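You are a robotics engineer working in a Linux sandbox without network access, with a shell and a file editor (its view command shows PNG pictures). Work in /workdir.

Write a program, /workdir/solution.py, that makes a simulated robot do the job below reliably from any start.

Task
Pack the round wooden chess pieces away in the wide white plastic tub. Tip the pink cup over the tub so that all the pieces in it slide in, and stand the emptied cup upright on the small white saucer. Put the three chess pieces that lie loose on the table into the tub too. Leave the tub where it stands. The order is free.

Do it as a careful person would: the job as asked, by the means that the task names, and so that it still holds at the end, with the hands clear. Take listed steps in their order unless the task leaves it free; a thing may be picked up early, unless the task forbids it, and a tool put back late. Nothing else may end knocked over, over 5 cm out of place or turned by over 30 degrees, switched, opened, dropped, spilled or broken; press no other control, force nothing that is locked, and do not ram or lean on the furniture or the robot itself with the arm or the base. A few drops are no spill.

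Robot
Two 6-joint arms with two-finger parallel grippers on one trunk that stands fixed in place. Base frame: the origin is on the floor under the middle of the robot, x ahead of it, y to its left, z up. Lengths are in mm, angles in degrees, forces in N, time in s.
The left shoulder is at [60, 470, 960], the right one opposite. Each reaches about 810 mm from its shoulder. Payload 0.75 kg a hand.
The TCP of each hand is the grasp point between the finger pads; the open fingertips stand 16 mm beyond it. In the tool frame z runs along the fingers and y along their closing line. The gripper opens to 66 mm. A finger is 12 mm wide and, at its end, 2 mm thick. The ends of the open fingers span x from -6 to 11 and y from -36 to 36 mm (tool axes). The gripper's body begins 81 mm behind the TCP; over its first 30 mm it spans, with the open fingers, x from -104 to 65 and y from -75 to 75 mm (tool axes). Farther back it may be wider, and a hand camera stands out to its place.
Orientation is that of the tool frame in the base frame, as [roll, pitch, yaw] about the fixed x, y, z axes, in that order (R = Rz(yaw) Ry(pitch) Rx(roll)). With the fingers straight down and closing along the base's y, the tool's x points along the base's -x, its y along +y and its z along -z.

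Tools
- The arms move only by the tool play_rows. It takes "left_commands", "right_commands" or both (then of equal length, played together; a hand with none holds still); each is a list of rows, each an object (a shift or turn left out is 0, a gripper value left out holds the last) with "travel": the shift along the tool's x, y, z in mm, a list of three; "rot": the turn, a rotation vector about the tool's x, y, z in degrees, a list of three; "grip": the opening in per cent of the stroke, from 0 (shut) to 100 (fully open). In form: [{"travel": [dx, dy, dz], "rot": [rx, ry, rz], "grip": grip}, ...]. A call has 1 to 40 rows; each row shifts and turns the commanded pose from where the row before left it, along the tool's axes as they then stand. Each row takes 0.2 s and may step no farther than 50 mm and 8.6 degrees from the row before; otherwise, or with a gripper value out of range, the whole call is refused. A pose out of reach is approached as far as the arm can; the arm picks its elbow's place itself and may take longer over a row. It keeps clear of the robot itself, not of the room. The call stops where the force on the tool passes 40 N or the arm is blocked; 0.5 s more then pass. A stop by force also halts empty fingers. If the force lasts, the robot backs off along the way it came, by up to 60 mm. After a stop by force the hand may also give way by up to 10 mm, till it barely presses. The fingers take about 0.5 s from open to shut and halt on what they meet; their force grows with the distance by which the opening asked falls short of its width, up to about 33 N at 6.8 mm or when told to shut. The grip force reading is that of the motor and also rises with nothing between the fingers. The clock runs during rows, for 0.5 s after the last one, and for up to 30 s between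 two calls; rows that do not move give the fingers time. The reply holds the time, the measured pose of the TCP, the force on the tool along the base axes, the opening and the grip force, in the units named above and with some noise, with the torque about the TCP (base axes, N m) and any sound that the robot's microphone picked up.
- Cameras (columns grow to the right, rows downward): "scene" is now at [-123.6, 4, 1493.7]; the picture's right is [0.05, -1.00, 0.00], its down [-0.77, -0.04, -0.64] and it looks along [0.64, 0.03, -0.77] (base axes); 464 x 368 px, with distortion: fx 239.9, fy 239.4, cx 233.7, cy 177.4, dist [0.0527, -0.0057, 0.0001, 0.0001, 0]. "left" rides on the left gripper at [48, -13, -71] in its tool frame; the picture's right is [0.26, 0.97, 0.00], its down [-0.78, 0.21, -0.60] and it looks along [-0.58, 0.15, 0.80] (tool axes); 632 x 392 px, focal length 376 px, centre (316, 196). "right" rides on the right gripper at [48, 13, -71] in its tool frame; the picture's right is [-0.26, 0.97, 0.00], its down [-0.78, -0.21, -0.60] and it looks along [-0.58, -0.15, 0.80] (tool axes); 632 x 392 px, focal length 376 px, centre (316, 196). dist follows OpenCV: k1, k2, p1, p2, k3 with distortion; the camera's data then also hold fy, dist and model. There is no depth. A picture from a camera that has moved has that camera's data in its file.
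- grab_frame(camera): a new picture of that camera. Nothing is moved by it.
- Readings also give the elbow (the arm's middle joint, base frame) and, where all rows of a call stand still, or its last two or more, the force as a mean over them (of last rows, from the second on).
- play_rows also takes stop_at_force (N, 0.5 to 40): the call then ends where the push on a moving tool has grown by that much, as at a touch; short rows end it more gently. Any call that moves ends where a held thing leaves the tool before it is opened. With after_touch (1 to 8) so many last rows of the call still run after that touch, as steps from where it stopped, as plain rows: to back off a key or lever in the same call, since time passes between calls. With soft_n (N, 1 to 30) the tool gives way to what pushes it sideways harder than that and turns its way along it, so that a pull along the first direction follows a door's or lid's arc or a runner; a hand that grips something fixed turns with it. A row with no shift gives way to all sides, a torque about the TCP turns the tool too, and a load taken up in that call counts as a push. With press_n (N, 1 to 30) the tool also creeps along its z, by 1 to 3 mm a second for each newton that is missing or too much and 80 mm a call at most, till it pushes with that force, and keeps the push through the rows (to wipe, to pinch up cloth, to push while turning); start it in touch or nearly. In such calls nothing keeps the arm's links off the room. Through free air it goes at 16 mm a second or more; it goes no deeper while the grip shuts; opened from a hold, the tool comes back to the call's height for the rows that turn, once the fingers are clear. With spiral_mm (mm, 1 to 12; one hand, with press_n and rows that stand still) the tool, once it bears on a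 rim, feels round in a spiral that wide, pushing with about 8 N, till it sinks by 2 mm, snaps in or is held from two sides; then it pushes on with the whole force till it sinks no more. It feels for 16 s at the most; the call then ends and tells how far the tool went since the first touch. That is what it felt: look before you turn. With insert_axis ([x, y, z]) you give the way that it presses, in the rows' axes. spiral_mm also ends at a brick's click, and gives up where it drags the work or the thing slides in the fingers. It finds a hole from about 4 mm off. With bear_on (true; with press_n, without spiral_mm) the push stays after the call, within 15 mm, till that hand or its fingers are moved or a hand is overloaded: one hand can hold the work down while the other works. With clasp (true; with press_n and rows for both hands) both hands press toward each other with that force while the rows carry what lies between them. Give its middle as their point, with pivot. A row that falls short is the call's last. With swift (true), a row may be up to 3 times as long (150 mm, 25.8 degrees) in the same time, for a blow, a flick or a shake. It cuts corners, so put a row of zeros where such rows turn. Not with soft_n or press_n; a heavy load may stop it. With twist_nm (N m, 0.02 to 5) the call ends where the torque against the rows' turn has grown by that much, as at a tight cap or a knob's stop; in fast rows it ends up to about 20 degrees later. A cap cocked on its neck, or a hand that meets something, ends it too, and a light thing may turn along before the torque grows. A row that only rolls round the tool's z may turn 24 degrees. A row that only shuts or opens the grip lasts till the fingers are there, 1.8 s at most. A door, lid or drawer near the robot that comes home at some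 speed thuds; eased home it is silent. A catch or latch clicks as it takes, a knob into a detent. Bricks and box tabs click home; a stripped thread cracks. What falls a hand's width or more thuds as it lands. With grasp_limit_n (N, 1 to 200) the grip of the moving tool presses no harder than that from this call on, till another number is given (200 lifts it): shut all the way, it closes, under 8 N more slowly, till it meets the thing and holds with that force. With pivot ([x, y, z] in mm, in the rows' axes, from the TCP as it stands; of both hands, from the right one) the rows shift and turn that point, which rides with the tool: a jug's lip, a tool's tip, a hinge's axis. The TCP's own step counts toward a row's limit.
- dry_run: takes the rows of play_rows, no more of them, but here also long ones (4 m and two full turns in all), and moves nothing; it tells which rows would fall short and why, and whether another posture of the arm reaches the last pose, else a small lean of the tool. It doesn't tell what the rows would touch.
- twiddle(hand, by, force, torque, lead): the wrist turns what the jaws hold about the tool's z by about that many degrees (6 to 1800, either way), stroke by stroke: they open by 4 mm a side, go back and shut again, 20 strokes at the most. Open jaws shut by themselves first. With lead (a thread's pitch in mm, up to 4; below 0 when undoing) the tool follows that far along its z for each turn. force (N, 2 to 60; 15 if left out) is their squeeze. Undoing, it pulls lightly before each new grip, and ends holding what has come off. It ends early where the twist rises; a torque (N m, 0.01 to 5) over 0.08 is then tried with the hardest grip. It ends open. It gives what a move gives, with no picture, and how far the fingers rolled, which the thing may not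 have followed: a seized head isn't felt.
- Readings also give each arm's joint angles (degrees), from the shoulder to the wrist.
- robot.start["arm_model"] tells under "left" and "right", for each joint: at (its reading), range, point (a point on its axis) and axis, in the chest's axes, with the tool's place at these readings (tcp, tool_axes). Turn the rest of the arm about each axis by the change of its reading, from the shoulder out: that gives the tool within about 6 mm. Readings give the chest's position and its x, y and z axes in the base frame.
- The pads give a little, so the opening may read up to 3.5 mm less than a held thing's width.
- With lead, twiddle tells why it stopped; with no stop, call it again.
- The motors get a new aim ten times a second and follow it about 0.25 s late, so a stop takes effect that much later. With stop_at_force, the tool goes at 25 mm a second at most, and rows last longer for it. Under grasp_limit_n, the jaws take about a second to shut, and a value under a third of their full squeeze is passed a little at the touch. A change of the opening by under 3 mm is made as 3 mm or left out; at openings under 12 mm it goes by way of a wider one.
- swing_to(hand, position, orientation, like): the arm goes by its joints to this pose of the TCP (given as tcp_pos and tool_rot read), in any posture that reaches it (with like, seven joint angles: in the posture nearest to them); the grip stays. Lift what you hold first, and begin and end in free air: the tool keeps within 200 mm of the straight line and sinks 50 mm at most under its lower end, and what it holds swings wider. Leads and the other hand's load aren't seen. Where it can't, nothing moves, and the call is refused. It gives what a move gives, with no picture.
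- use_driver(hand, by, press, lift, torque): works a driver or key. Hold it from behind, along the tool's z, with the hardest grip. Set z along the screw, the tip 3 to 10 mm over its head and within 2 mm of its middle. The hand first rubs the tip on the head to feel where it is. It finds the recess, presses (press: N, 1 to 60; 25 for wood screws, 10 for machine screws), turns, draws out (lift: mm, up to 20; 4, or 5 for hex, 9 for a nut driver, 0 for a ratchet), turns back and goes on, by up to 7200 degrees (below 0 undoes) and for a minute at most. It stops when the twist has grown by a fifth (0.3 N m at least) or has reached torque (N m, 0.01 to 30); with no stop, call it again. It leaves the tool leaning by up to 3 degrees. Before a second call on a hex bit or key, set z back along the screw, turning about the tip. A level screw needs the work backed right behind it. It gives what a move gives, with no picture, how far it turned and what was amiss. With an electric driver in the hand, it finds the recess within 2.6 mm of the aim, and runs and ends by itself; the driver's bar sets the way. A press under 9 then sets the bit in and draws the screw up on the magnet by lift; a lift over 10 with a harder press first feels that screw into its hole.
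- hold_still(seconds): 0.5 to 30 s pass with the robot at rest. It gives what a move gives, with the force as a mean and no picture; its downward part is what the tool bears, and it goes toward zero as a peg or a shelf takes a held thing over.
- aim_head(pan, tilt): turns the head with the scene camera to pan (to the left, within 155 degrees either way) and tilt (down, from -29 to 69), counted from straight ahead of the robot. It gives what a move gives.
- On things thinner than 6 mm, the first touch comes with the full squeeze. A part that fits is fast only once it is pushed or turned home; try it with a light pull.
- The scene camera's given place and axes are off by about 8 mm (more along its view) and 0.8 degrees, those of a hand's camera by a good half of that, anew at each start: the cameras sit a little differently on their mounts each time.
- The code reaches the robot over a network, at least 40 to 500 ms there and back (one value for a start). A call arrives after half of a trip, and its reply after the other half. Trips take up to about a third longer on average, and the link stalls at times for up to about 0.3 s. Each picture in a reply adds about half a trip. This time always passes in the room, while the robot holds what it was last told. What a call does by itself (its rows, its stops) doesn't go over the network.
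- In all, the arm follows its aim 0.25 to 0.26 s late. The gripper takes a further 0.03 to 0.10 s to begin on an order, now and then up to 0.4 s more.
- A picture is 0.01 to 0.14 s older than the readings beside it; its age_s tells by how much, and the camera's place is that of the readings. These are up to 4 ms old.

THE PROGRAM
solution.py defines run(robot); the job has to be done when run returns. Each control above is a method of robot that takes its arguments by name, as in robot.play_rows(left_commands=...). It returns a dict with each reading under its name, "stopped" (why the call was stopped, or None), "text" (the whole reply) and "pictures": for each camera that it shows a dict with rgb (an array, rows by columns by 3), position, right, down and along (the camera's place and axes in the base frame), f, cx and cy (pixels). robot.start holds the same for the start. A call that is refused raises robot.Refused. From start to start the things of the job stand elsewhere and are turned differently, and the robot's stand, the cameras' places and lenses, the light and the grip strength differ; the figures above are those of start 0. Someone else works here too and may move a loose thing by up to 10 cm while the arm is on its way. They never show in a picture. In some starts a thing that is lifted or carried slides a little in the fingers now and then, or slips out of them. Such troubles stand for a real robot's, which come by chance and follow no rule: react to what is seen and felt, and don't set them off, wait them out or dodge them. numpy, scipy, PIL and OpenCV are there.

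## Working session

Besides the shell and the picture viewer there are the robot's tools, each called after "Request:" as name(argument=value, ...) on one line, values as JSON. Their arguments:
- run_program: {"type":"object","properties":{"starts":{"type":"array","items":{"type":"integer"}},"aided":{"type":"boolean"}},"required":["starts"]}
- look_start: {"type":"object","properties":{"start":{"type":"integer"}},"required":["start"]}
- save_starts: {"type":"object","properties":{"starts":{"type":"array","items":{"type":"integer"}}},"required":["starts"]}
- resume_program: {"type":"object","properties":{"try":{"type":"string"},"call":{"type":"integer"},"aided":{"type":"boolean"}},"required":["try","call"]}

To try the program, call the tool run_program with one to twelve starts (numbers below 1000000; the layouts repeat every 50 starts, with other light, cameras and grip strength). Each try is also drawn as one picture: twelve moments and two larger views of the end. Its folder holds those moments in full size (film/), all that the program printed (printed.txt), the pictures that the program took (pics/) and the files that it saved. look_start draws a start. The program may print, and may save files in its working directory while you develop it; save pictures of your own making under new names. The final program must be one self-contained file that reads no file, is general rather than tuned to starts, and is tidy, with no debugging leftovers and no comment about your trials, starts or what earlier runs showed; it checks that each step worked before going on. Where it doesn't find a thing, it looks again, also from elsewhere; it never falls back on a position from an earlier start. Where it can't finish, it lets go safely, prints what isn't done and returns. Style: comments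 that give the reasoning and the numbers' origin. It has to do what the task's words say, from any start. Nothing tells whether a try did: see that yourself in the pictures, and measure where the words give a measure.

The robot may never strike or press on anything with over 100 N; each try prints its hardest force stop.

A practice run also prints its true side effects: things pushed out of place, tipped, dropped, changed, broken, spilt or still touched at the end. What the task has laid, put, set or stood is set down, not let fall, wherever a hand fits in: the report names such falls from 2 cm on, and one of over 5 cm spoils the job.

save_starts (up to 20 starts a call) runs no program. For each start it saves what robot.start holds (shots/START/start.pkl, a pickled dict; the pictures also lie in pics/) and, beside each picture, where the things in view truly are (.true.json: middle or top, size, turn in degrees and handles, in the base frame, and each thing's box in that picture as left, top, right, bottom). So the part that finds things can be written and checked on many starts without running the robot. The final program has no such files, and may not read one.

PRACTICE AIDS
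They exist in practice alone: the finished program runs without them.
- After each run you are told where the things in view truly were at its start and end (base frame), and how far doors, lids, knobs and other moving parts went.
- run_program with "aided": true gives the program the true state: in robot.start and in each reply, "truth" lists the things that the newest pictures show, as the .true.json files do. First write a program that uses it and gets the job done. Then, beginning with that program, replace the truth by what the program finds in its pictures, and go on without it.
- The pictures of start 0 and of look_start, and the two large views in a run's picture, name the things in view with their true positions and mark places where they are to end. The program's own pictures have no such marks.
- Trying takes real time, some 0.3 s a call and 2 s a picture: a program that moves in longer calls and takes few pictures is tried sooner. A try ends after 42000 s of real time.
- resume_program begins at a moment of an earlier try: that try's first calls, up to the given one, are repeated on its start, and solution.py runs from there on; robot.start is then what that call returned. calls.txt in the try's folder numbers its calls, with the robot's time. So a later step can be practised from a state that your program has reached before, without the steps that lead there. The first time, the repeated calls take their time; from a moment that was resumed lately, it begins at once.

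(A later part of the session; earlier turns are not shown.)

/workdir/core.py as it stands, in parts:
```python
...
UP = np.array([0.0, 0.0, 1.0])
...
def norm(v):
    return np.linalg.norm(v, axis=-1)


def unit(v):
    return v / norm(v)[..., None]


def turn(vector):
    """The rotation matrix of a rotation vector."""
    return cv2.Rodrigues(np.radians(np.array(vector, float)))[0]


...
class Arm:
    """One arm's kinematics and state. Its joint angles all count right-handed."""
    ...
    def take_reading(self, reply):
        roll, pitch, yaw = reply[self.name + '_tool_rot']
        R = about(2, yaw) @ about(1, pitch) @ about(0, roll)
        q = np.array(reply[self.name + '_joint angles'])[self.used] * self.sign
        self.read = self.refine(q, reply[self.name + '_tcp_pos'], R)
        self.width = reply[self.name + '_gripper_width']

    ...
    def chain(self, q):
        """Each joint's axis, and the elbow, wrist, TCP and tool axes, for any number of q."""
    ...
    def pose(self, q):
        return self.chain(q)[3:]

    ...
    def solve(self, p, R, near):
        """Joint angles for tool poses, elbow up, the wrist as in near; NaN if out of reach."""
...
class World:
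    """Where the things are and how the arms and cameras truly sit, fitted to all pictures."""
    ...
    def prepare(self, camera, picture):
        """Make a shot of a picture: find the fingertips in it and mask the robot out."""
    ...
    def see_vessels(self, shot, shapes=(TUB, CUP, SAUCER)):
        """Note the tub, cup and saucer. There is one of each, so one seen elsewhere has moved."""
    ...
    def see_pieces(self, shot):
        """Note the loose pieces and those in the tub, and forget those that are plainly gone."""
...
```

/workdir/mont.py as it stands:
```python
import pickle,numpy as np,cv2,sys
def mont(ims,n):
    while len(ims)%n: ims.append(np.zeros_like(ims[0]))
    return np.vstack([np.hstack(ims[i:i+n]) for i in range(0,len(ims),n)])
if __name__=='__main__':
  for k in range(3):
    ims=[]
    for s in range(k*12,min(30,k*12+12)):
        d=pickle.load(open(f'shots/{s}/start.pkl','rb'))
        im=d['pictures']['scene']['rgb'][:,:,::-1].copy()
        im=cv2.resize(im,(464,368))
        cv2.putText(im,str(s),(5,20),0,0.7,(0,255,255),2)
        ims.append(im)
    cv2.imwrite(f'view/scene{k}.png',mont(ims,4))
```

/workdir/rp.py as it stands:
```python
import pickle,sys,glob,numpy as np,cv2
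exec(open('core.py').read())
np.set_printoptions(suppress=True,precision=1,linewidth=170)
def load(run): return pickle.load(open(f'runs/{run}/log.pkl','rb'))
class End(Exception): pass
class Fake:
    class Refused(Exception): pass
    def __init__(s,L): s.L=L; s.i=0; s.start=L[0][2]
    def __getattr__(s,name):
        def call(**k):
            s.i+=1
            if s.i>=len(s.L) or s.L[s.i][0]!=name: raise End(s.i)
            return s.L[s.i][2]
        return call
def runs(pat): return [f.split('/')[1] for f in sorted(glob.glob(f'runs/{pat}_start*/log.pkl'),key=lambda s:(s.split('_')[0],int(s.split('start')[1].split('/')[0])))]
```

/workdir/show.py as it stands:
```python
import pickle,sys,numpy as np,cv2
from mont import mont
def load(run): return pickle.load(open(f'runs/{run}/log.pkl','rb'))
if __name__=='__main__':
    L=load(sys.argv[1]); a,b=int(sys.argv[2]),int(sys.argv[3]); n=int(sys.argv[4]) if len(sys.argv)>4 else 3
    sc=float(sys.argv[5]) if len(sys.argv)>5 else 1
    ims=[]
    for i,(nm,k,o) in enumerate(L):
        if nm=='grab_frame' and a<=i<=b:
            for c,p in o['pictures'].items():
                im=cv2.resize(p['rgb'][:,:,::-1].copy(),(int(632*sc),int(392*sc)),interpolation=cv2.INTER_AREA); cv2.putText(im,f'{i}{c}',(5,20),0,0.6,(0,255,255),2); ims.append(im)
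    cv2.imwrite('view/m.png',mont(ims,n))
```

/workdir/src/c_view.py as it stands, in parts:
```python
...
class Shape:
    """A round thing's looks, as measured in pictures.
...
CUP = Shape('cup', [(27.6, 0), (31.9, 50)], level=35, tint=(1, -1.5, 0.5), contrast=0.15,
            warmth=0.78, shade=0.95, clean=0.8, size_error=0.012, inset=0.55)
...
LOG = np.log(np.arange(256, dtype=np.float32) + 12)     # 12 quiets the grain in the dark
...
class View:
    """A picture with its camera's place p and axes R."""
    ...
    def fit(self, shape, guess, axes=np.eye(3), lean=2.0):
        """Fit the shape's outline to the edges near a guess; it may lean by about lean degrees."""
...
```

```bash
cd /workdir && python3 - <<'EOF'
exec(open('rp.py').read())
for s in range(0,30,3):
    st=pickle.load(open(f'shots/{s}/start.pkl','rb')); print(s,[ (st[h+'_tcp_pos'],st[h+'_tool_rot']) for h in ('left','right')])
L=load('009_start1'); print(L[-1][2]['text'])
for r in ('009_start11','009_start15','009_start16'):
  L=load(r)
  for i,(n,k,o) in enumerate(L):
    if n=='play_rows': print(r,i,[a[0] for a in k if 'comm' in a],o['left_tcp_pos'],o['left_tool_rot'],o['right_tcp_pos'],o['right_tool_rot']) if (i<14 and r!='009_start16') else 0
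EOF
```

```text
0 [([333.9, 118.3, 1046.7], [179.5, -0.4, 179.9]), ([330.3, -127.9, 1047.1], [-179.5, -0.3, -179.9])]
3 [([330.9, 126.6, 1046.2], [179.4, -0.4, 180.0]), ([274.3, -93.4, 1070.1], [-179.3, -0.4, -180.0])]
6 [([284.4, 212.2, 1121.1], [179.5, -0.3, 180.0]), ([337.4, -107.0, 1046.6], [-179.5, -0.4, -179.9])]
9 [([311.5, 169.2, 1098.8], [179.5, -0.4, 180.0]), ([340.5, -97.7, 1046.5], [-179.4, -0.4, -179.9])]
12 [([282.8, 66.5, 1089.6], [179.4, -0.3, 180.0]), ([312.8, -166.6, 1074.5], [-179.5, -0.3, -179.9])]
15 [([320.6, 151.5, 1047.2], [179.4, -0.4, 179.9]), ([328.9, -131.5, 1046.7], [-179.4, -0.4, -179.9])]
18 [([275.7, 91.0, 1091.4], [179.3, -0.4, 179.9]), ([303.3, -183.4, 1078.0], [-179.5, -0.3, -179.9])]
21 [([362.5, 209.2, 1047.0], [179.6, -0.4, 179.9]), ([323.5, -143.8, 1047.2], [-179.6, -0.5, -179.9])]
24 [([335.7, 112.8, 1046.7], [179.5, -0.5, 179.8]), ([390.7, -309.4, 1079.7], [-179.7, -0.5, -179.9])]
27 [([311.8, 167.8, 1047.7], [179.6, -0.3, 180.0]), ([332.3, -122.4, 1046.6], [-179.4, -0.3, -179.9])]
clock: 43.5
left_tcp_pos: [571.9, 166.5, 1069.3]
left_tool_rot: [124.8, -54.5, 29.1]
left_wrist_force: [15.4, -11.2, -5.3]
left_moment: [-0.24, -0.13, -0.25]
left_gripper_width: 65.9
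left_finger_force: 0.0
left_joint angles: [30.3, 12.9, 0.0, 97.3, -46.7, -1.4, -103.3]
left_elbow: [167.9, 407.2, 1238.9]
left hand out of reach, approached as far as the arm can: row 9 (row 9: the arm can't take that pose from this posture; short by 59.0 mm and 18.0 degrees)
right_tcp_pos: [326.2, -399.3, 1015.0]
right_tool_rot: [179.4, 1.5, -111.2]
right_wrist_force: [5.1, 1.7, -0.7]
right_moment: [0.04, -0.12, 0.01]
right_gripper_width: 65.9
right_finger_force: 0.1
right_joint angles: [13.7, -15.3, 0.0, 114.9, 1.6, 80.0, -55.4]
right_elbow: [39.1, -475.0, 1264.9]
left joints allow a turn about the tool's z of: [100.0, -340.0]
chest position: [-0.1, -0.0, 959.9]
chest axes: [[1.0, 0.0, 0.0], [0.0, 1.0, 0.0], [0.0, 0.0, 1.0]]
head pan, tilt: [-13.0, 49.9]
009_start11 1 ['r', 'l'] [359.1, 326.3, 1031.5] [-177.1, 1.5, 129.5] [323.6, -89.2, 798.7] [178.8, -0.2, 134.0]
009_start11 3 ['r', 'l'] [325.2, 389.6, 1007.6] [-177.4, 3.9, 112.8] [326.5, -89.7, 749.8] [178.8, -0.8, 132.8]
009_start11 4 ['r'] [324.9, 389.7, 1007.5] [-177.4, 3.8, 112.8] [554.9, -42.2, 842.2] [-178.6, -25.1, 57.5]
009_start11 6 ['r'] [324.7, 389.8, 1007.7] [-177.5, 3.8, 112.7] [485.1, -210.3, 796.0] [178.7, -1.4, 117.6]
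009_start11 8 ['r'] [324.5, 389.9, 1007.7] [-177.5, 3.8, 112.7] [349.8, -171.1, 791.8] [178.6, 0.3, 177.4]
009_start11 10 ['r'] [324.4, 389.9, 1007.7] [-177.5, 3.8, 112.7] [351.7, -168.1, 750.0] [178.8, 0.1, 175.7]
009_start11 11 ['r'] [324.3, 389.9, 1007.8] [-177.5, 3.9, 112.7] [536.8, -4.8, 843.5] [-177.5, -24.8, 55.6]
009_start11 13 ['r'] [324.2, 389.9, 1007.9] [-177.6, 3.9, 112.7] [489.8, -209.0, 793.9] [179.2, -1.5, 115.9]
009_start15 1 ['l', 'r'] [331.0, 398.7, 1012.6] [-179.9, 1.3, 110.1] [330.6, -402.8, 1011.5] [-178.8, -0.2, -109.1]
009_start15 5 ['r', 'l'] [330.6, 400.9, 1010.0] [179.6, 0.4, 108.2] [376.3, -209.7, 792.2] [178.3, -1.2, 4.0]
009_start15 7 ['r'] [330.4, 401.0, 1009.8] [179.7, 0.4, 108.2] [291.1, -13.3, 790.3] [176.9, -0.5, 48.2]
009_start15 9 ['r'] [330.3, 401.0, 1009.7] [179.7, 0.4, 108.2] [248.0, -34.0, 787.1] [177.3, 10.5, 33.5]
009_start15 11 ['r'] [330.2, 401.0, 1009.5] [179.8, 0.4, 108.2] [246.2, -33.4, 745.8] [177.7, 10.8, 33.6]
009_start15 12 ['r'] [329.9, 401.3, 1009.4] [179.8, 0.3, 108.2] [474.9, -28.0, 834.4] [-178.1, 9.3, -86.7]
```

```bash
cd /workdir && cat > lag3.py <<'EOF'
exec(open('rp.py').read())
from scipy.optimize import least_squares
np.set_printoptions(precision=2,sign=' ',floatmode='fixed')
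def seq(run_,h):
    L=load(run_); st=L[0][2]; a=Arm(h,st); q0=a.read.copy(); p,R=np.zeros(3),np.eye(3); out=[]; P=[(p,R)]
    for i,(n,k,o) in enumerate(L[1:],1):
        if n!='play_rows': continue
        if o['stopped'] or any('out of reach' in x for x in o): break
        n0=len(P)
        for r in k.get(h+'_commands',[]):
            if norm(r['travel'])+norm(r['rot'])>1e-6: p=p+R@np.array(r['travel']); R=R@turn(r['rot']); P.append((p,R))
        a.take_reading(o)
        if len(P)>n0: out.append((P[-2],P[-1],a.read.copy()))
    return a,q0,out
S=[seq(r,h) for r in runs('009')+runs('008') for h in ('left','right')]
def table(init):
    D,Lg,Q=[],[],[]
    for a,q0,out in S:
        p0,R0=a.pose(init(a,q0))
        for (pa,Ra),(pb,Rb),read in out:
            qb=a.solve(p0+R0@pb,R0@Rb,read); qa=a.solve(p0+R0@pa,R0@Ra,qb); D.append(qb-qa); Lg.append(qb-read); Q.append(read)
    return np.array(D),np.array(Lg),np.array(Q)
def show(init):
    d,lag,q=table(init)
    for j in range(6):
        out=''
        for lo,hi in ((-99,-1),(-1,-.25),(-.25,.25),(.25,1),(1,99)):
            m=(d[:,j]>lo)&(d[:,j]<=hi)&(np.abs(q[:,4])>25)
            out+=' | n%3d %5.2f +-%.2f'%(m.sum(),np.nanmean(lag[m,j]),np.nanstd(lag[m,j])) if m.sum()>2 else ' |'+' '*18
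        print(j,out)
if __name__=='__main__':
  print('measured'); show(lambda a,q:q)
  for b in ((.35,.3,0),(.2,.45,0),(.5,.15,0)):
    print(b); show(lambda a,q:q-np.array([0,b[0],b[1],0,b[2],0]))
  a,q0,_=S[0]; print(a.pose(q0-[0,.35,.3,0,0,0]),a.pose(q0))
EOF
python3 lag3.py
```

```text
measured
0  | n 72 -0.06 +-0.30 | n 11 -0.10 +-0.21 | n121  0.01 +-0.21 | n  8  0.04 +-0.26 | n 56  0.10 +-0.39
1  | n 96 -1.28 +-0.59 |                   |                   | n 18  0.42 +-0.50 | n153  0.65 +-0.46
2  | n 51 -0.34 +-0.81 | n 42  0.03 +-0.63 | n 36  0.10 +-0.40 | n 16  0.41 +-0.32 | n123  0.50 +-0.65
3  | n 64 -0.26 +-0.52 | n 38 -0.27 +-0.55 | n 79 -0.02 +-0.47 | n 35  0.20 +-0.43 | n 52  0.45 +-0.54
4  | n164 -0.47 +-0.43 | n 12 -0.61 +-0.34 | n  4 -0.27 +-0.39 | n  6  0.17 +-0.47 | n 82  0.27 +-0.49
5  | n114 -0.28 +-0.40 | n 17 -0.16 +-0.39 | n 31  0.16 +-0.31 | n  9  0.15 +-0.34 | n 97  0.30 +-0.57
(0.35, 0.3, 0)
0  | n 72 -0.14 +-0.29 | n 11 -0.14 +-0.13 | n121  0.00 +-0.18 | n  7  0.07 +-0.16 | n 57  0.19 +-0.37
1  | n 96 -1.56 +-0.58 |                   |                   | n 18  0.10 +-0.46 | n153  0.38 +-0.43
2  | n 53 -0.86 +-0.71 | n 41 -0.41 +-0.58 | n 35 -0.26 +-0.43 | n 16  0.01 +-0.34 | n123  0.18 +-0.63
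3  | n 64 -0.31 +-0.42 | n 42 -0.15 +-0.32 | n 77 -0.03 +-0.23 | n 33  0.15 +-0.24 | n 52  0.37 +-0.36
4  | n164 -0.35 +-0.38 | n 11 -0.40 +-0.25 | n  5 -0.16 +-0.28 | n  6  0.22 +-0.31 | n 82  0.28 +-0.45
5  | n114 -0.31 +-0.38 | n 17 -0.10 +-0.30 | n 30  0.13 +-0.28 | n 10  0.20 +-0.36 | n 97  0.35 +-0.49
(0.2, 0.45, 0)
0  | n 72 -0.10 +-0.30 | n 11 -0.17 +-0.15 | n121 -0.01 +-0.19 | n  7  0.02 +-0.19 | n 57  0.15 +-0.37
1  | n 96 -1.43 +-0.56 |                   |                   | n 18  0.25 +-0.48 | n153  0.54 +-0.41
2  | n 53 -1.13 +-0.71 | n 41 -0.63 +-0.56 | n 35 -0.45 +-0.46 | n 16 -0.19 +-0.37 | n123  0.02 +-0.66
3  | n 63 -0.33 +-0.42 | n 43 -0.15 +-0.32 | n 77 -0.03 +-0.23 | n 33  0.14 +-0.24 | n 52  0.35 +-0.36
4  | n163 -0.31 +-0.39 | n 12 -0.44 +-0.25 | n  5 -0.08 +-0.26 | n  6  0.17 +-0.30 | n 82  0.28 +-0.45
5  | n114 -0.28 +-0.39 | n 17 -0.11 +-0.34 | n 31  0.15 +-0.30 | n  9  0.16 +-0.36 | n 97  0.33 +-0.49
(0.5, 0.15, 0)
0  | n 72 -0.17 +-0.29 | n 11 -0.11 +-0.14 | n121  0.02 +-0.19 | n  7  0.12 +-0.13 | n 57  0.23 +-0.37
1  | n 96 -1.70 +-0.60 |                   |                   | n 18 -0.04 +-0.45 | n153  0.21 +-0.44
2  | n 52 -0.60 +-0.75 | n 42 -0.19 +-0.60 | n 35 -0.07 +-0.41 | n 16  0.21 +-0.33 | n123  0.34 +-0.63
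3  | n 64 -0.30 +-0.42 | n 42 -0.15 +-0.32 | n 77 -0.03 +-0.23 | n 33  0.17 +-0.24 | n 52  0.39 +-0.37
4  | n164 -0.39 +-0.39 | n 12 -0.41 +-0.26 | n  4 -0.14 +-0.31 | n  6  0.28 +-0.33 | n 82  0.28 +-0.47
5  | n114 -0.34 +-0.37 | n 17 -0.09 +-0.27 | n 30  0.11 +-0.27 | n 10  0.19 +-0.36 | n 97  0.37 +-0.49
(array([  341.39,    94.44,  1049.82]), array([[-1.00,  0.00, -0.00],
       [ 0.00,  1.00,  0.00],
       [ 0.00,  0.00, -1.00]])) (array([  341.20,    94.70,  1045.40]), array([[-1.00,  0.00, -0.01],
       [ 0.00,  1.00,  0.01],
       [ 0.01,  0.01, -1.00]]))
```

```bash
cd /workdir && cat > lag4.py <<'EOF'
exec(open('lag3.py').read().split("if __name__")[0])
rows=[]
for n,(a,q0,out) in enumerate(S):
    p0,R0=a.pose(q0-np.array([0,.35,.3,0,0,0])); prev=None
    for (pa,Ra),(pb,Rb),read in out:
        qb=a.solve(p0+R0@pb,R0@Rb,read); qa=a.solve(p0+R0@pa,R0@Ra,qb)
        axes,el,wr,p,R=a.chain(read); ax=axes[1]; g=np.array([0,0,-1.])
        hand=(wr+p)/2
        tor=lambda piv,pts:sum(np.cross(x-piv,g)@ax for x in pts)/1000
        rows.append((n,qb-qa,qb-read,read,tor(a.shoulder,[el,wr,hand]),tor(el,[wr,hand]),np.cross(hand-wr,g)@axes[4]/1000,a))
n=np.array([r[0] for r in rows]); d,lag,q=(np.array([r[i] for r in rows]) for i in (1,2,3)); T=np.array([r[4:7] for r in rows])
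for j,t in ((0,None),(1,0),(2,1),(3,None),(4,2),(5,None)):
  for name,m in (('all',np.abs(d[:,j])>.6),('slow',(np.abs(d[:,j])>.6)&(np.abs(d).max(1)<4))):
    m=m&(np.abs(q[:,4])>25)&np.isfinite(d[:,j]); s=np.sign(d[m,j]); tt=T[m,t] if t is not None else 0*s
    X=np.c_[s,np.ones(len(s)),tt,s*tt,d[m,j]]; c=np.linalg.lstsq(X,lag[m,j],rcond=None)[0]; res=lag[m,j]-X@c
    per=np.array([ (res*s)[n[m]==k].mean() if (n[m]==k).any() else 0 for k in range(len(S))]); r2=res-s*per[n[m]]
    print(j,name,m.sum(),'s,1,T,sT,d',c,'res %.2f'%res.std(),'per-arm removed %.2f'%r2.std(), 'T',np.percentile(tt,[5,95]))
EOF
python3 lag4.py
```

```text
0 all 136 s,1,T,sT,d [-0.02 -0.00  0.00  0.00  0.04] res 0.30 per-arm removed 0.26 T [-0.00  0.00]
0 slow 13 s,1,T,sT,d [-0.59 -0.01  0.00  0.00  0.33] res 0.09 per-arm removed 0.00 T [ 0.00  0.00]
1 all 265 s,1,T,sT,d [ 0.46  0.38 -1.06  0.58  0.02] res 0.37 per-arm removed 0.35 T [ 0.53  1.48]
1 slow 55 s,1,T,sT,d [-1.14  1.70 -1.99  1.53  0.16] res 0.32 per-arm removed 0.22 T [ 0.78  1.47]
2 all 193 s,1,T,sT,d [ 0.82 -0.09 -0.48 -1.10  0.05] res 0.64 per-arm removed 0.62 T [ 0.32  0.63]
2 slow 18 s,1,T,sT,d [ 0.02 -0.02 -0.27  0.27  0.19] res 0.38 per-arm removed 0.24 T [ 0.28  0.59]
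3 all 157 s,1,T,sT,d [ 0.17  0.01  0.00  0.00  0.03] res 0.35 per-arm removed 0.32 T [ 0.00  0.00]
3 slow 19 s,1,T,sT,d [ 0.00  0.11  0.00  0.00  0.18] res 0.37 per-arm removed 0.09 T [ 0.00  0.00]
4 all 250 s,1,T,sT,d [ 0.15 -0.02 -0.91 -1.33  0.04] res 0.39 per-arm removed 0.37 T [-0.07  0.05]
4 slow 53 s,1,T,sT,d [ 0.43  0.06 -1.46 -3.25 -0.06] res 0.29 per-arm removed 0.22 T [-0.07  0.04]
5 all 224 s,1,T,sT,d [ 0.16  0.02  0.00  0.00  0.01] res 0.41 per-arm removed 0.38 T [ 0.00  0.00]
5 slow 28 s,1,T,sT,d [ 0.00 -0.11  0.00  0.00  0.15] res 0.35 per-arm removed 0.28 T [ 0.00  0.00]
```

```bash
cd /workdir && python3 - <<'EOF'
from show import load
import json
L=load('009_start12'); rows=L[34][1]; print(json.dumps(rows)[:200])
open('solution.py','w').write('''
import numpy as np
ROWS=%r
def show(o):
    print(o['right_tcp_pos'],o['right_tool_rot'],o['right_gripper_width'],o['right_wrist_force'],[(t['name'][:9],t['centre'],t['tilt']) for t in o['truth'] if 'cup' in t['name'] or 'dish' in t['name']])
def run(robot):
    show(robot.grab_frame(camera='right')|robot.hold_still(seconds=0.5))
    for r in ROWS['right_commands']:
        show(robot.play_rows(right_commands=[r],swift=True)); robot.grab_frame(camera='scene')
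'''%rows)
EOF
```

```text
{"right_commands": [{"travel": [0.0, 0.0, 0.0], "rot": [0.0, 0.0, 0.0], "grip": 100}, {"travel": [4.321042442047543, -4.301554128001696, -27.229506266382216], "rot": [0.5255585740212219, 0.33129148725
```

Request:
resume_program(try="009_start12", call=33, aided=true)

```text
start 12: the program ran to its end; ended at 39 s after 14 calls; force stops 0; side effects: none; picture: runs/010_start12/film.png
truly, at the start (base frame, mm): plastic cup middle [500.0, -300.0, 755.0], turned -90.0 degrees; coconut basin middle [370.0, -100.0, 760.0], turned -90.0 degrees; red adviser chess piece middle [500.0, -300.0, 755.0], turned -90.0 degrees; dipping dish middle [703.0, -293.0, 741.0], turned -126.0 degrees; black general chess piece middle [416.0, 106.0, 737.0], turned 142.0 degrees; black elephant chess piece middle [502.0, 78.0, 737.0], turned -75.0 degrees; red horse chess piece middle [569.0, 27.0, 737.0], turned 163.0 degrees; detergent tablet middle [230.0, -140.0, 743.0], turned -90.0 degrees; detergent tablet middle [230.0, -100.0, 743.0], turned -90.0 degrees; detergent tablet tray middle [230.0, -100.0, 737.0], turned -90.0 degrees; detergent tablet middle [230.0, -60.0, 743.0], turned -90.0 degrees
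truly, at the end (base frame, mm): plastic cup middle [696.0, -284.0, 767.0], turned -173.0 degrees; coconut basin middle [370.0, -100.0, 760.0], turned -90.0 degrees; red adviser chess piece middle [356.0, -142.0, 741.0], turned -85.0 degrees; red elephant chess piece middle [379.0, -162.0, 749.0], turned 96.0 degrees; dipping dish middle [695.0, -283.0, 741.0], turned -130.0 degrees; black general chess piece middle [350.0, -60.0, 741.0], turned 113.0 degrees; black elephant chess piece middle [507.0, 134.0, 737.0], turned -70.0 degrees; red horse chess piece middle [397.0, -111.0, 741.0], turned 138.0 degrees; folding table middle [450.0, -100.0, 365.0], turned -90.0 degrees; detergent tablet middle [230.0, -140.0, 743.0], turned -90.0 degrees
[705.8, -276.3, 777.4] [179.8, -48.4, -22.0] 56.5 [3.7, 1.5, 4.4] [('plastic c', [701.0, -285.0, 768.0], 3), ('dipping d', [701.0, -285.0, 741.0], 0)]
[704.9, -276.4, 774.8] [179.9, -48.1, -22.1] 65.5 [-16.7, -9.0, 6.5] [('plastic c', [701.0, -285.0, 768.0], 3), ('dipping d', [701.0, -285.0, 741.0], 0)]
[685.9, -268.6, 770.4] [178.6, -46.9, -21.2] 65.5 [22.0, 11.5, -9.9] [('plastic c', [696.0, -284.0, 767.0], 9), ('dipping d', [696.0, -283.0, 741.0], 0)]
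[667.8, -262.1, 776.4] [178.3, -47.1, -21.1] 65.5 [20.5, 12.5, -10.9] [('plastic c', [696.0, -284.0, 767.0], 9), ('dipping d', [695.0, -283.0, 741.0], 0)]
[647.6, -254.5, 781.0] [178.9, -47.3, -21.0] 65.5 [18.8, 11.7, -9.1] [('plastic c', [696.0, -284.0, 767.0], 9), ('dipping d', [695.0, -283.0, 741.0], 0)]
[648.8, -255.3, 815.6] [178.8, -47.6, -21.2] 65.5 [6.1, 2.7, -7.3] [('plastic c', [696.0, -284.0, 767.0], 9), ('dipping d', [695.0, -283.0, 741.0], 0)]
[648.2, -255.8, 848.4] [178.5, -47.5, -21.1] 65.5 [1.8, 0.3, -7.4] [('plastic c', [696.0, -284.0, 767.0], 9), ('dipping d', [695.0, -283.0, 741.0], 0)]
```

```bash
cd /workdir && cat > held.py <<'EOF'
import pickle,numpy as np,cv2,sys
from show import load,mont
ims=[]
for s in (3,4,10,12):
    L=load(f'009_start{s}'); arm='right' if s==12 else 'left'
    idx=[i for i,(n,k,o) in enumerate(L) if n=='grab_frame' and k['camera']==arm]
    for i in (idx[-5],idx[-3],idx[-1]):
        im=L[i][2]['pictures'][arm]['rgb'][:,:,::-1].copy(); t=[t['tilt'] for t in L[i][2]['truth'] if 'cup' in t['name']]
        cv2.putText(im,f'{s}:{i} tilt{t}',(5,20),0,0.6,(0,255,255),2); ims.append(im)
cv2.imwrite('view/m.png',mont(ims,3))
EOF
python3 held.py
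```

```text
(no output)
```

View /workdir/view/m.png

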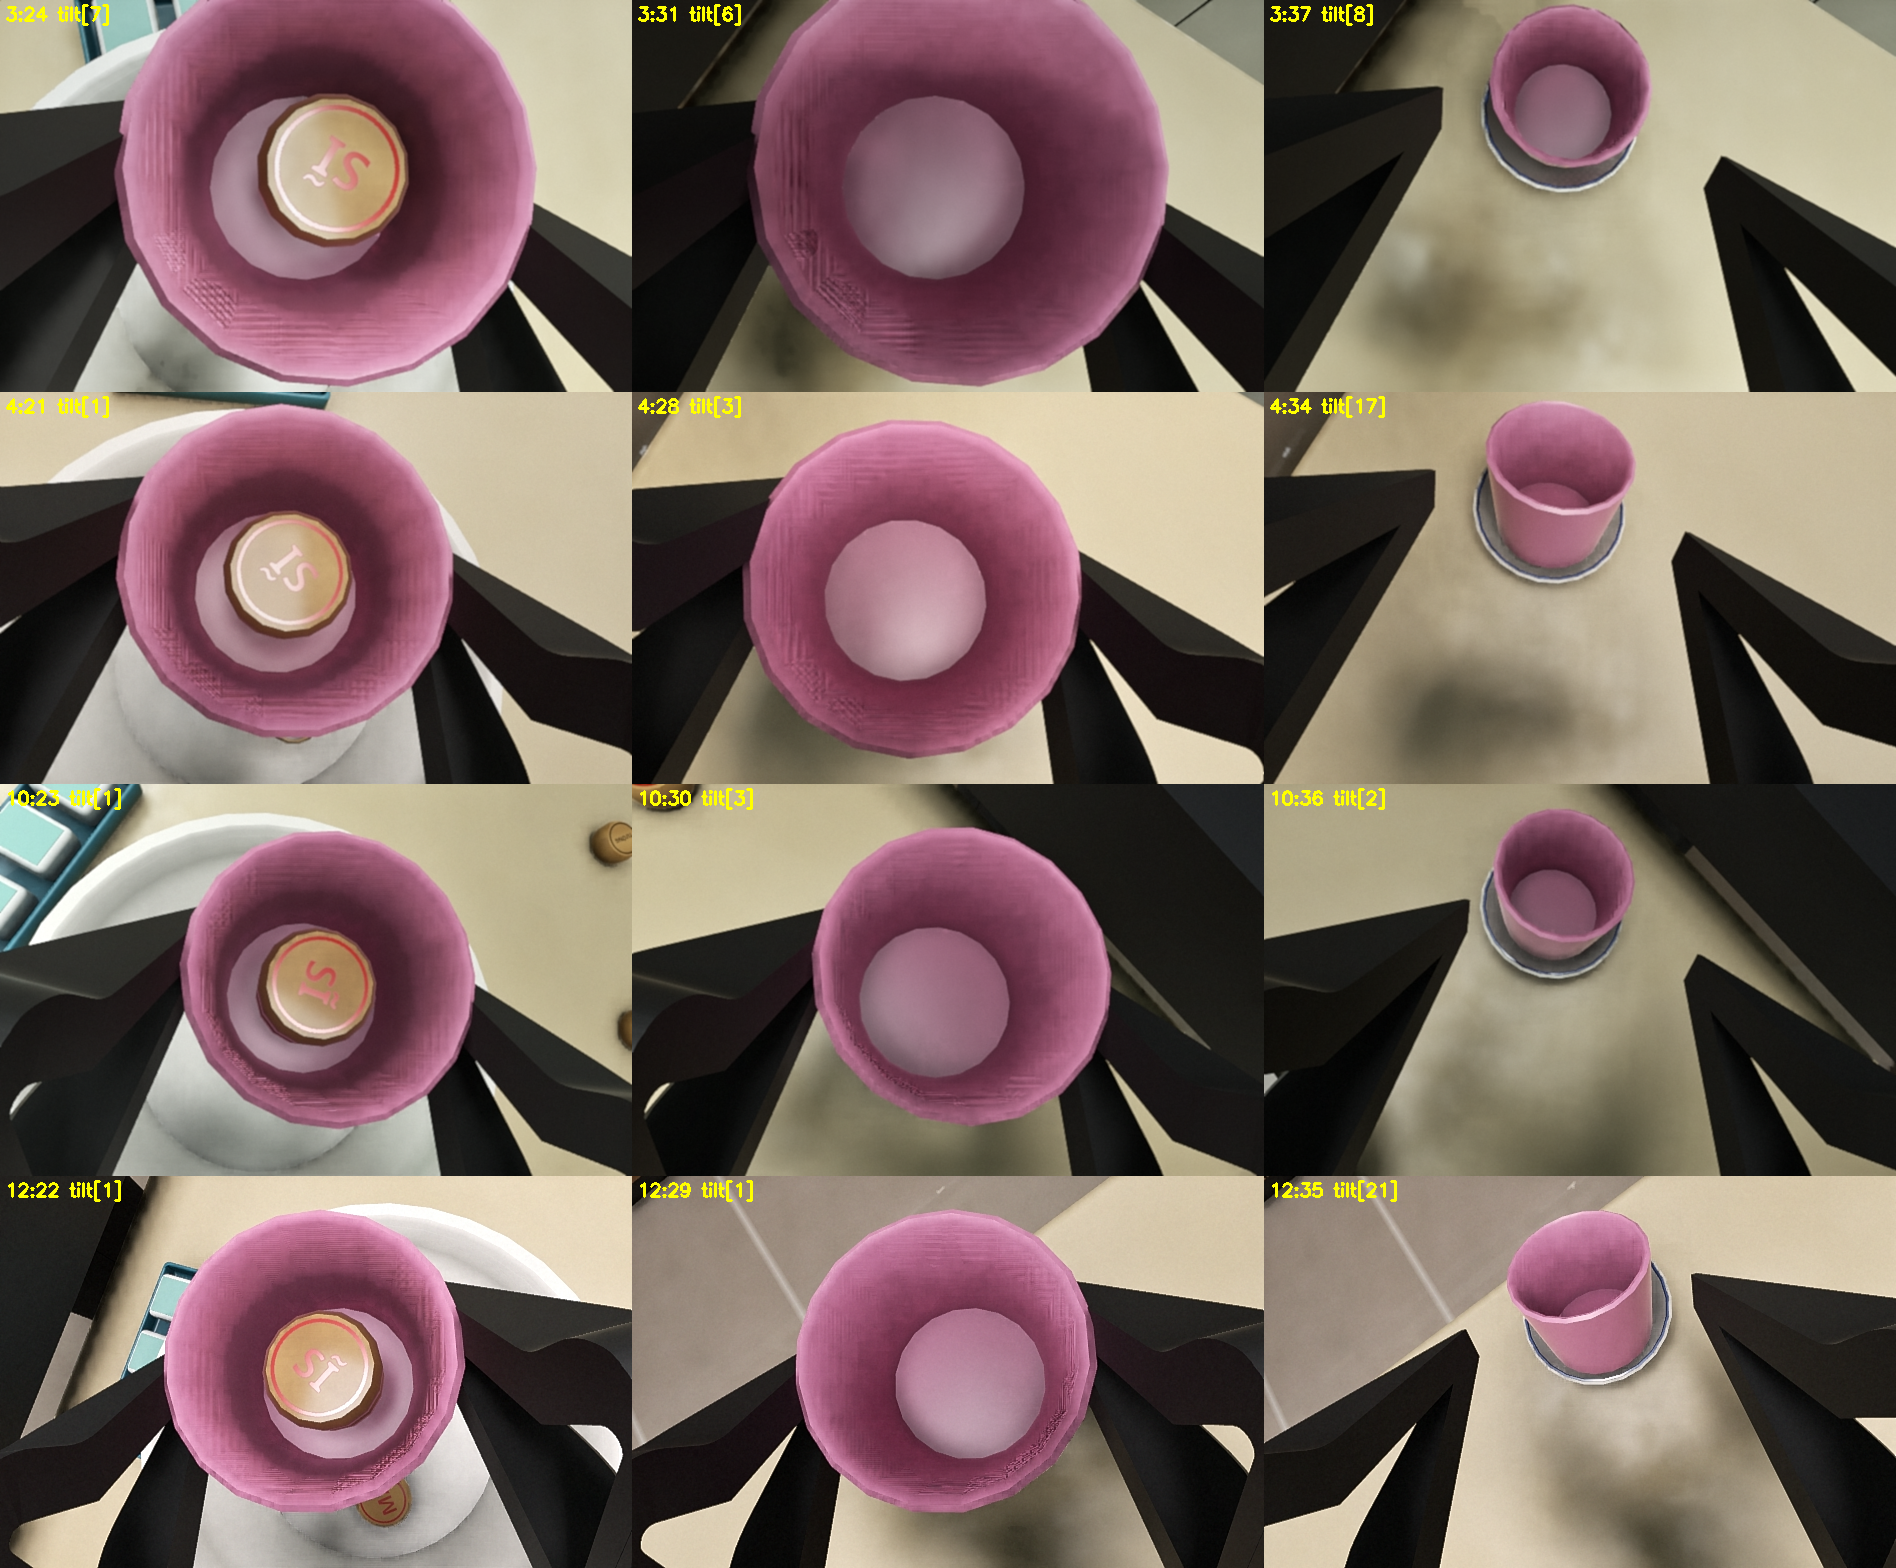

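```bash
cd /workdir && python3 - <<'EOF'
import json,glob,collections
C=collections.defaultdict(set)
for s in range(30):
    for f in glob.glob(f'shots/{s}/pics/*.true.json'):
        for t in json.load(open(f))['things']: C[(t['name'],tuple(t['size']))].add(s)
for k,v in C.items(): print(k,len(v))
EOF
cat > ev8.py <<'EOF'
exec(open('rp.py').read())
import io,contextlib,importlib.util
np.set_printoptions(precision=1)
def worlds(pat):
  for run_ in runs(pat):
    L=load(run_); st=L[0][2]; arms={h:Arm(h,st) for h in ('left','right')}; W=World(arms)
    shots=[W.prepare(c,st['pictures'][c]) for c in ('scene','left','right')]
    for sh in shots: W.see_vessels(sh)
    for sh in shots: W.see_pieces(sh)
    for i,(n,k,o) in enumerate(L[1:],1):
        if 'left_tcp_pos' in o:
            for a in arms.values(): a.take_reading(o)
        if n=='grab_frame':
            c=k['camera']; sh=W.prepare(c,o['pictures'][c]); yield run_,i,W,sh,{t['name']:t for t in o['truth']}
            if not any(50<a.width<62 for a in arms.values()): W.see_vessels(sh); W.see_pieces(sh)
if __name__=='__main__':
  D=[]
  for run_,i,W,sh,T in worlds('009'):
    a=sh.arm; cup=T.get('plastic cup')
    if a and cup:
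        v=sh.view; p,R=a.pose(sh.read+a.offset)
        if 50<a.width<62 and cup['tilt']<30: D.append(('held',run_,i,v.rgb,v.p,v.R,v.f,v.centre,v.k1,v.k2,v.hidden,p,R,cup))
        elif a.width>64 and 765<cup['centre'][2]<771 and norm(p-cup['centre'])<150: D.append(('stood',run_,i,v.rgb,v.p,v.R,v.f,v.centre,v.k1,v.k2,v.hidden,p,R,cup))
  pickle.dump(D,open('cups.pkl','wb')); print(len(D))
EOF
python3 ev8.py; cat > ev9.py <<'EOF'
exec(open('rp.py').read())
D=pickle.load(open('cups.pkl','rb'))
def mk(d):
    v=View.__new__(View); v.rgb,v.p,v.R,v.f,v.centre,v.k1,v.k2,v.hidden=d[3:11]; v.log=cv2.LUT(v.rgb,LOG); v.tints={}; return v
RIM=Shape('rim',[(31.7,50)],50,(1,-1.5,.5),.15,1,1,.6,.01)
FLOOR=Shape('floor',[(25.5,4)],4,(-1,1.5,0),.1,1,1,.6,.01)
for d in D:
    v=mk(d); p,R,cup=d[11:]
    if d[0]=='held':
        v.hidden=v.hidden*0
        r=v.fit(RIM,p+20*UP); f=r and v.fit(FLOOR,r.place-46*UP)
        out='%s %d true tilt %d'%(d[1][4:],d[2],cup['tilt'])
        if r: out+=' rim %s good %.2f'%(r.place-p,r.good)
        if f:
            ax=r.place-f.place; out+=' floor good %.2f len %.1f tilt %.1f mid-true %s'%(f.good,norm(ax),np.degrees(np.arccos(unit(ax)[2])),r.place-25*unit(ax)-cup['centre'])
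        print(out)
    else:
        for lean in (8,20):
            r=v.fit(CUP,np.array(cup['centre'])+10*UP,lean=lean)
            print('   stood',d[1],'true',cup['tilt'],r and ('%.1f good %.2f seen %.2f'%(np.degrees(np.arccos(r.lean[2,2])),r.good,r.seen),r.place-10*r.lean[:,2]-cup['centre']))
EOF
python3 ev9.py
```

```text
('plastic cup', (64.0, 64.0, 50.0)) 30
('coconut basin', (213.0, 213.0, 61.0)) 30
('red adviser chess piece', (32.0, 30.0, 14.0)) 30
('red elephant chess piece', (32.0, 30.0, 14.0)) 12
('dipping dish', (80.0, 80.0, 22.0)) 30
('black general chess piece', (32.0, 30.0, 14.0)) 30
('black elephant chess piece', (32.0, 30.0, 14.0)) 30
('red horse chess piece', (32.0, 30.0, 14.0)) 30
('folding table', (800.0, 600.0, 730.0)) 8
('detergent tablet', (30.0, 36.0, 18.0)) 1
('detergent tablet tray', (130.0, 50.0, 14.0)) 1
56
start1 20 true tilt 0 rim [ 0.6 -0.2 17. ] good 1.00 floor good 0.93 len 50.2 tilt 1.0 mid-true [-6.   0.1 -0.4]
start1 22 true tilt 0 rim [ 0.5 -0.4 17. ] good 1.00 floor good 0.93 len 50.2 tilt 1.0 mid-true [-6.   0.5 -0.9]
start1 29 true tilt 0 rim [-0.7 -0.  17.3] good 1.00 floor good 1.00 len 50.9 tilt 0.7 mid-true [-4.7 -3.  -0.8]
start1 33 true tilt 0 rim [-0.6  0.1 17.4] good 1.00 floor good 1.00 len 51.0 tilt 0.6 mid-true [-4.9 -2.7 -1.3]
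   stood 009_start1 true 1 None
   stood 009_start1 true 1 None
start3 22 true tilt 0 rim [ 1.2  1.9 20.7] good 1.00 floor good 0.67 len 45.8 tilt 1.7 mid-true [-6.3  1.3 -0.3]
start3 24 true tilt 7 rim [ 1.   0.4 22.4] good 1.00 floor good 0.81 len 48.3 tilt 6.4 mid-true [-5.7  1.5 -2.2]
start3 31 true tilt 6 rim [-1.3  0.5 22.4] good 1.00 floor good 1.00 len 49.3 tilt 6.1 mid-true [-7.2 -0.3 -0.7]
start3 35 true tilt 6 rim [-1.1  0.4 22.3] good 1.00 floor good 1.00 len 49.3 tilt 6.2 mid-true [-7.7 -0.7 -0.8]
   stood 009_start3 true 8 ('3.5 good 1.00 seen 0.38', array([-8.3,  0.3, -2.8]))
   stood 009_start3 true 8 ('6.3 good 1.00 seen 0.37', array([-8.3, -0.6, -1.1]))
start4 19 true tilt 0 rim [-0.9 -0.2 17.1] good 1.00 floor good 1.00 len 50.4 tilt 0.8 mid-true [-6.8  2.5 -0.2]
start4 21 true tilt 1 rim [-3.3  1.2 17. ] good 1.00 floor good 0.99 len 50.1 tilt 1.6 mid-true [-5.8  3.  -0.4]
start4 28 true tilt 3 rim [ 0.4 -6.9 16.8] good 0.97 floor good 1.00 len 50.0 tilt 2.5 mid-true [-7.7  2.5 -1. ]
start4 32 true tilt 2 rim [ 0.4 -6.9 18.7] good 0.96 floor good 1.00 len 50.1 tilt 2.0 mid-true [-7.4  2.9 -0.9]
   stood 009_start4 true 17 None
   stood 009_start4 true 17 None
start5 22 true tilt 0 rim [-1.3  2.8 21.1] good 1.00 floor good 0.88 len 50.1 tilt 1.3 mid-true [-3.4 -2.  -0.5]
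start7 22 true tilt 1 rim [-1.   3.1 20.2] good 1.00 floor good 0.88 len 49.7 tilt 1.9 mid-true [ 1.5 -0.4 -1.7]
start7 24 true tilt 0 rim [-1.4  2.8 20.2] good 1.00 floor good 0.90 len 49.7 tilt 1.6 mid-true [ 1.3 -0.7 -4.2]
start7 31 true tilt 1 rim [ 3.1  1.1 20.3] good 1.00 floor good 1.00 len 50.4 tilt 0.6 mid-true [ 2.9 -1.2 -1.1]
start7 35 true tilt 2 rim [ 2.9  0.9 20.3] good 1.00 floor good 1.00 len 50.4 tilt 1.1 mid-true [ 3.8 -1.2 -1.7]
   stood 009_start7 true 1 ('1.1 good 1.00 seen 0.37', array([ 3. , -2.5, -0.6]))
   stood 009_start7 true 1 ('1.3 good 1.00 seen 0.38', array([ 2.8, -2.4, -0.8]))
start8 20 true tilt 0 rim [-1.4  2.3 17.5] good 1.00 floor good 0.99 len 49.9 tilt 0.4 mid-true [ 2.3 -0.8  1.4]
start8 22 true tilt 0 rim [-1.7  1.7 17.3] good 1.00 floor good 0.98 len 49.9 tilt 0.4 mid-true [1.7 0.4 1. ]
start8 29 true tilt 1 rim [ 2.5  0.4 17.8] good 1.00 floor good 1.00 len 50.6 tilt 0.7 mid-true [1.9 1.7 2.4]
start8 33 true tilt 5 rim [ 1.3  0.7 18.8] good 1.00 floor good 1.00 len 50.8 tilt 4.9 mid-true [1.7 1.8 2.8]
   stood 009_start8 true 5 None
   stood 009_start8 true 5 None
start10 21 true tilt 0 rim [-0.3 -0.9 18. ] good 1.00 floor good 1.00 len 50.1 tilt 1.1 mid-true [ 3.  -1.   0.3]
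start10 23 true tilt 1 rim [-0.3 -1.2 17.9] good 1.00 floor good 1.00 len 50.2 tilt 0.9 mid-true [ 3.1 -1.   1.1]
start10 30 true tilt 3 rim [-1.8 -0.3 19. ] good 1.00 floor good 1.00 len 50.6 tilt 2.6 mid-true [ 4.   0.2 -0. ]
start10 34 true tilt 4 rim [-1.8 -0.5 19.1] good 1.00 floor good 1.00 len 50.7 tilt 2.9 mid-true [ 4.3 -0.6  1.1]
   stood 009_start10 true 2 ('0.3 good 1.00 seen 0.09', array([ 3.3, -0.6,  0.2]))
   stood 009_start10 true 2 None
start11 25 true tilt 0 rim [-0.7  2.7 18.7] good 0.98 floor good 0.87 len 49.5 tilt 0.5 mid-true [-1.8 -0.2  0.7]
start11 27 true tilt 1 rim [-2.1  1.8 18.7] good 0.98 floor good 0.89 len 49.2 tilt 0.3 mid-true [-1.8  0.2  1.2]
start11 34 true tilt 1 rim [ 3.   7.5 22. ] good 0.95 floor good 1.00 len 49.9 tilt 1.6 mid-true [-2.6  1.9 -0.4]
start11 38 true tilt 1 rim [ 3.3  7.3 21.9] good 0.93 floor good 1.00 len 49.8 tilt 1.8 mid-true [-2.1  1.7  0.1]
   stood 009_start11 true 0 ('2.2 good 1.00 seen 0.49', array([-1.9,  4.5,  3.5]))
   stood 009_start11 true 0 ('1.9 good 1.00 seen 0.47', array([-2.4,  4.1,  2.9]))
start12 20 true tilt 0 rim [-1.2 -2.2 19.1] good 1.00 floor good 0.97 len 50.5 tilt 0.6 mid-true [ 3.8 -0.7 -0.4]
start12 22 true tilt 1 rim [ 1.4 -2.  19. ] good 1.00 floor good 0.98 len 50.6 tilt 0.1 mid-true [ 3.2  0.2 -1.6]
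start12 29 true tilt 1 rim [-2.   0.6 19.1] good 1.00 floor good 1.00 len 50.9 tilt 1.2 mid-true [ 1.2 -4.8 -2.6]
start12 33 true tilt 3 rim [-2.1  0.7 19.5] good 1.00 floor good 1.00 len 51.1 tilt 2.7 mid-true [ 1.5 -5.4 -2.9]
   stood 009_start12 true 21 ('4.1 good 0.56 seen 0.50', array([-7.8, -4.8, 12.5]))
   stood 009_start12 true 21 ('2.7 good 0.57 seen 0.60', array([-8.6, -3.8,  9.9]))
start13 18 true tilt 0 rim [-1.8  2.7 17.3] good 0.93 floor good 0.96 len 48.6 tilt 1.6 mid-true [-2.4  0.3 -1.7]
start13 20 true tilt 1 rim [-1.8  0.3 18.8] good 1.00 floor good 0.47 len 39.5 tilt 4.4 mid-true [-3.3 -1.2  0.1]
start13 27 true tilt 0 rim [-0.9  3.2 17.4] good 0.98 floor good 1.00 len 49.0 tilt 1.5 mid-true [-2.4  1.  -2.3]
start13 31 true tilt 0 rim [-0.8  3.4 17.5] good 0.97 floor good 1.00 len 49.1 tilt 1.5 mid-true [-2.   0.6 -1.5]
   stood 009_start13 true 1 ('0.6 good 1.00 seen 0.49', array([-2.4, -1.3, -2.6]))
   stood 009_start13 true 1 ('0.8 good 1.00 seen 0.49', array([-2.4, -1.2, -2.5]))
start15 21 true tilt 0 rim [-0.6  0.5 18.5] good 1.00 floor good 0.97 len 49.9 tilt 0.7 mid-true [-0.6 -0.   0.2]
start15 23 true tilt 2 rim [-2.   0.4 12.7] good 1.00 floor good 1.00 len 50.3 tilt 2.9 mid-true [-2.1 -0.3  1.3]
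start15 30 true tilt 3 rim [ 1.3  3.  12.5] good 0.99 floor good 1.00 len 50.3 tilt 3.6 mid-true [-0.   0.5  0.1]
start15 34 true tilt 3 rim [ 1.1  3.2 13.7] good 1.00 floor good 1.00 len 50.3 tilt 3.1 mid-true [ 0.3  0.5 -0.8]
   stood 009_start15 true 3 ('2.5 good 1.00 seen 0.41', array([ 0.2,  1.5, -0.3]))
   stood 009_start15 true 3 ('4.0 good 1.00 seen 0.34', array([-0.3,  1.3, -0.8]))
start16 22 true tilt 0 rim [-1.5  3.9 19.8] good 1.00 floor good 0.84 len 50.0 tilt 0.3 mid-true [ 4.7 -2.  -0.6]
start16 24 true tilt 0 rim [-1.8  3.6 19.8] good 1.00 floor good 0.86 len 50.0 tilt 0.8 mid-true [ 4.5 -1.9 -4. ]
start16 31 true tilt 1 rim [-1.7  3.7 19.9] good 1.00 floor good 1.00 len 50.5 tilt 0.8 mid-true [ 4.8 -2.1 -1.4]
start16 35 true tilt 0 rim [-1.6  3.8 19.9] good 1.00 floor good 1.00 len 50.4 tilt 0.5 mid-true [ 5.1 -1.2 -1.2]
   stood 009_start16 true 3 None
   stood 009_start16 true 3 None
```

```bash
cd /workdir && cat src/a_geometry.py src/b_arm.py src/c_view.py > solution.py && cat >> solution.py <<'EOF'
def run(robot):
    def show(tag,o):
        print(tag,o['clock'],o['left_tcp_pos'],o['right_tcp_pos'],o['right_tool_rot'],o['stopped'],[(k,v) for k,v in o.items() if 'reach' in k or 'row' in k or 'note' in k])
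    Z={'travel':[0,0,0]}
    show('0',robot.start)
    show('far',robot.play_rows(right_commands=[{'travel':[-45,0,0]}]*12,left_commands=[{'travel':[0,0,-5]}]*12))
    show('zero',robot.play_rows(right_commands=[Z]*2,left_commands=[Z]*2))
    show('back100',robot.play_rows(right_commands=[{'travel':[50,0,0]}]*2,left_commands=[Z]*2))
    show('back150',robot.play_rows(right_commands=[{'travel':[50,-30,0]}]*3,swift=True))
    show('down',robot.play_rows(right_commands=[{'travel':[0,0,40]}]*7+[{'travel':[0,0,15]}]*12,left_commands=[{'travel':[0,2,0]}]*19))
    show('zero',robot.play_rows(right_commands=[Z]*2,left_commands=[Z]*2))
    show('up100',robot.play_rows(right_commands=[{'travel':[0,0,-50]}]*2,left_commands=[Z]*2))
    o=robot.play_rows(right_commands=[{'travel':[0,30,-10]}]*14,left_commands=[{'travel':[0,-15,5]}]*14); show('clash',o)
    show('zero',robot.play_rows(right_commands=[Z]*2,left_commands=[Z]*2))
    while o['clock']<86:
        o=robot.hold_still(seconds=max(.5,min(30,87-o['clock'])))
EOF
```

```text
(no output)
```

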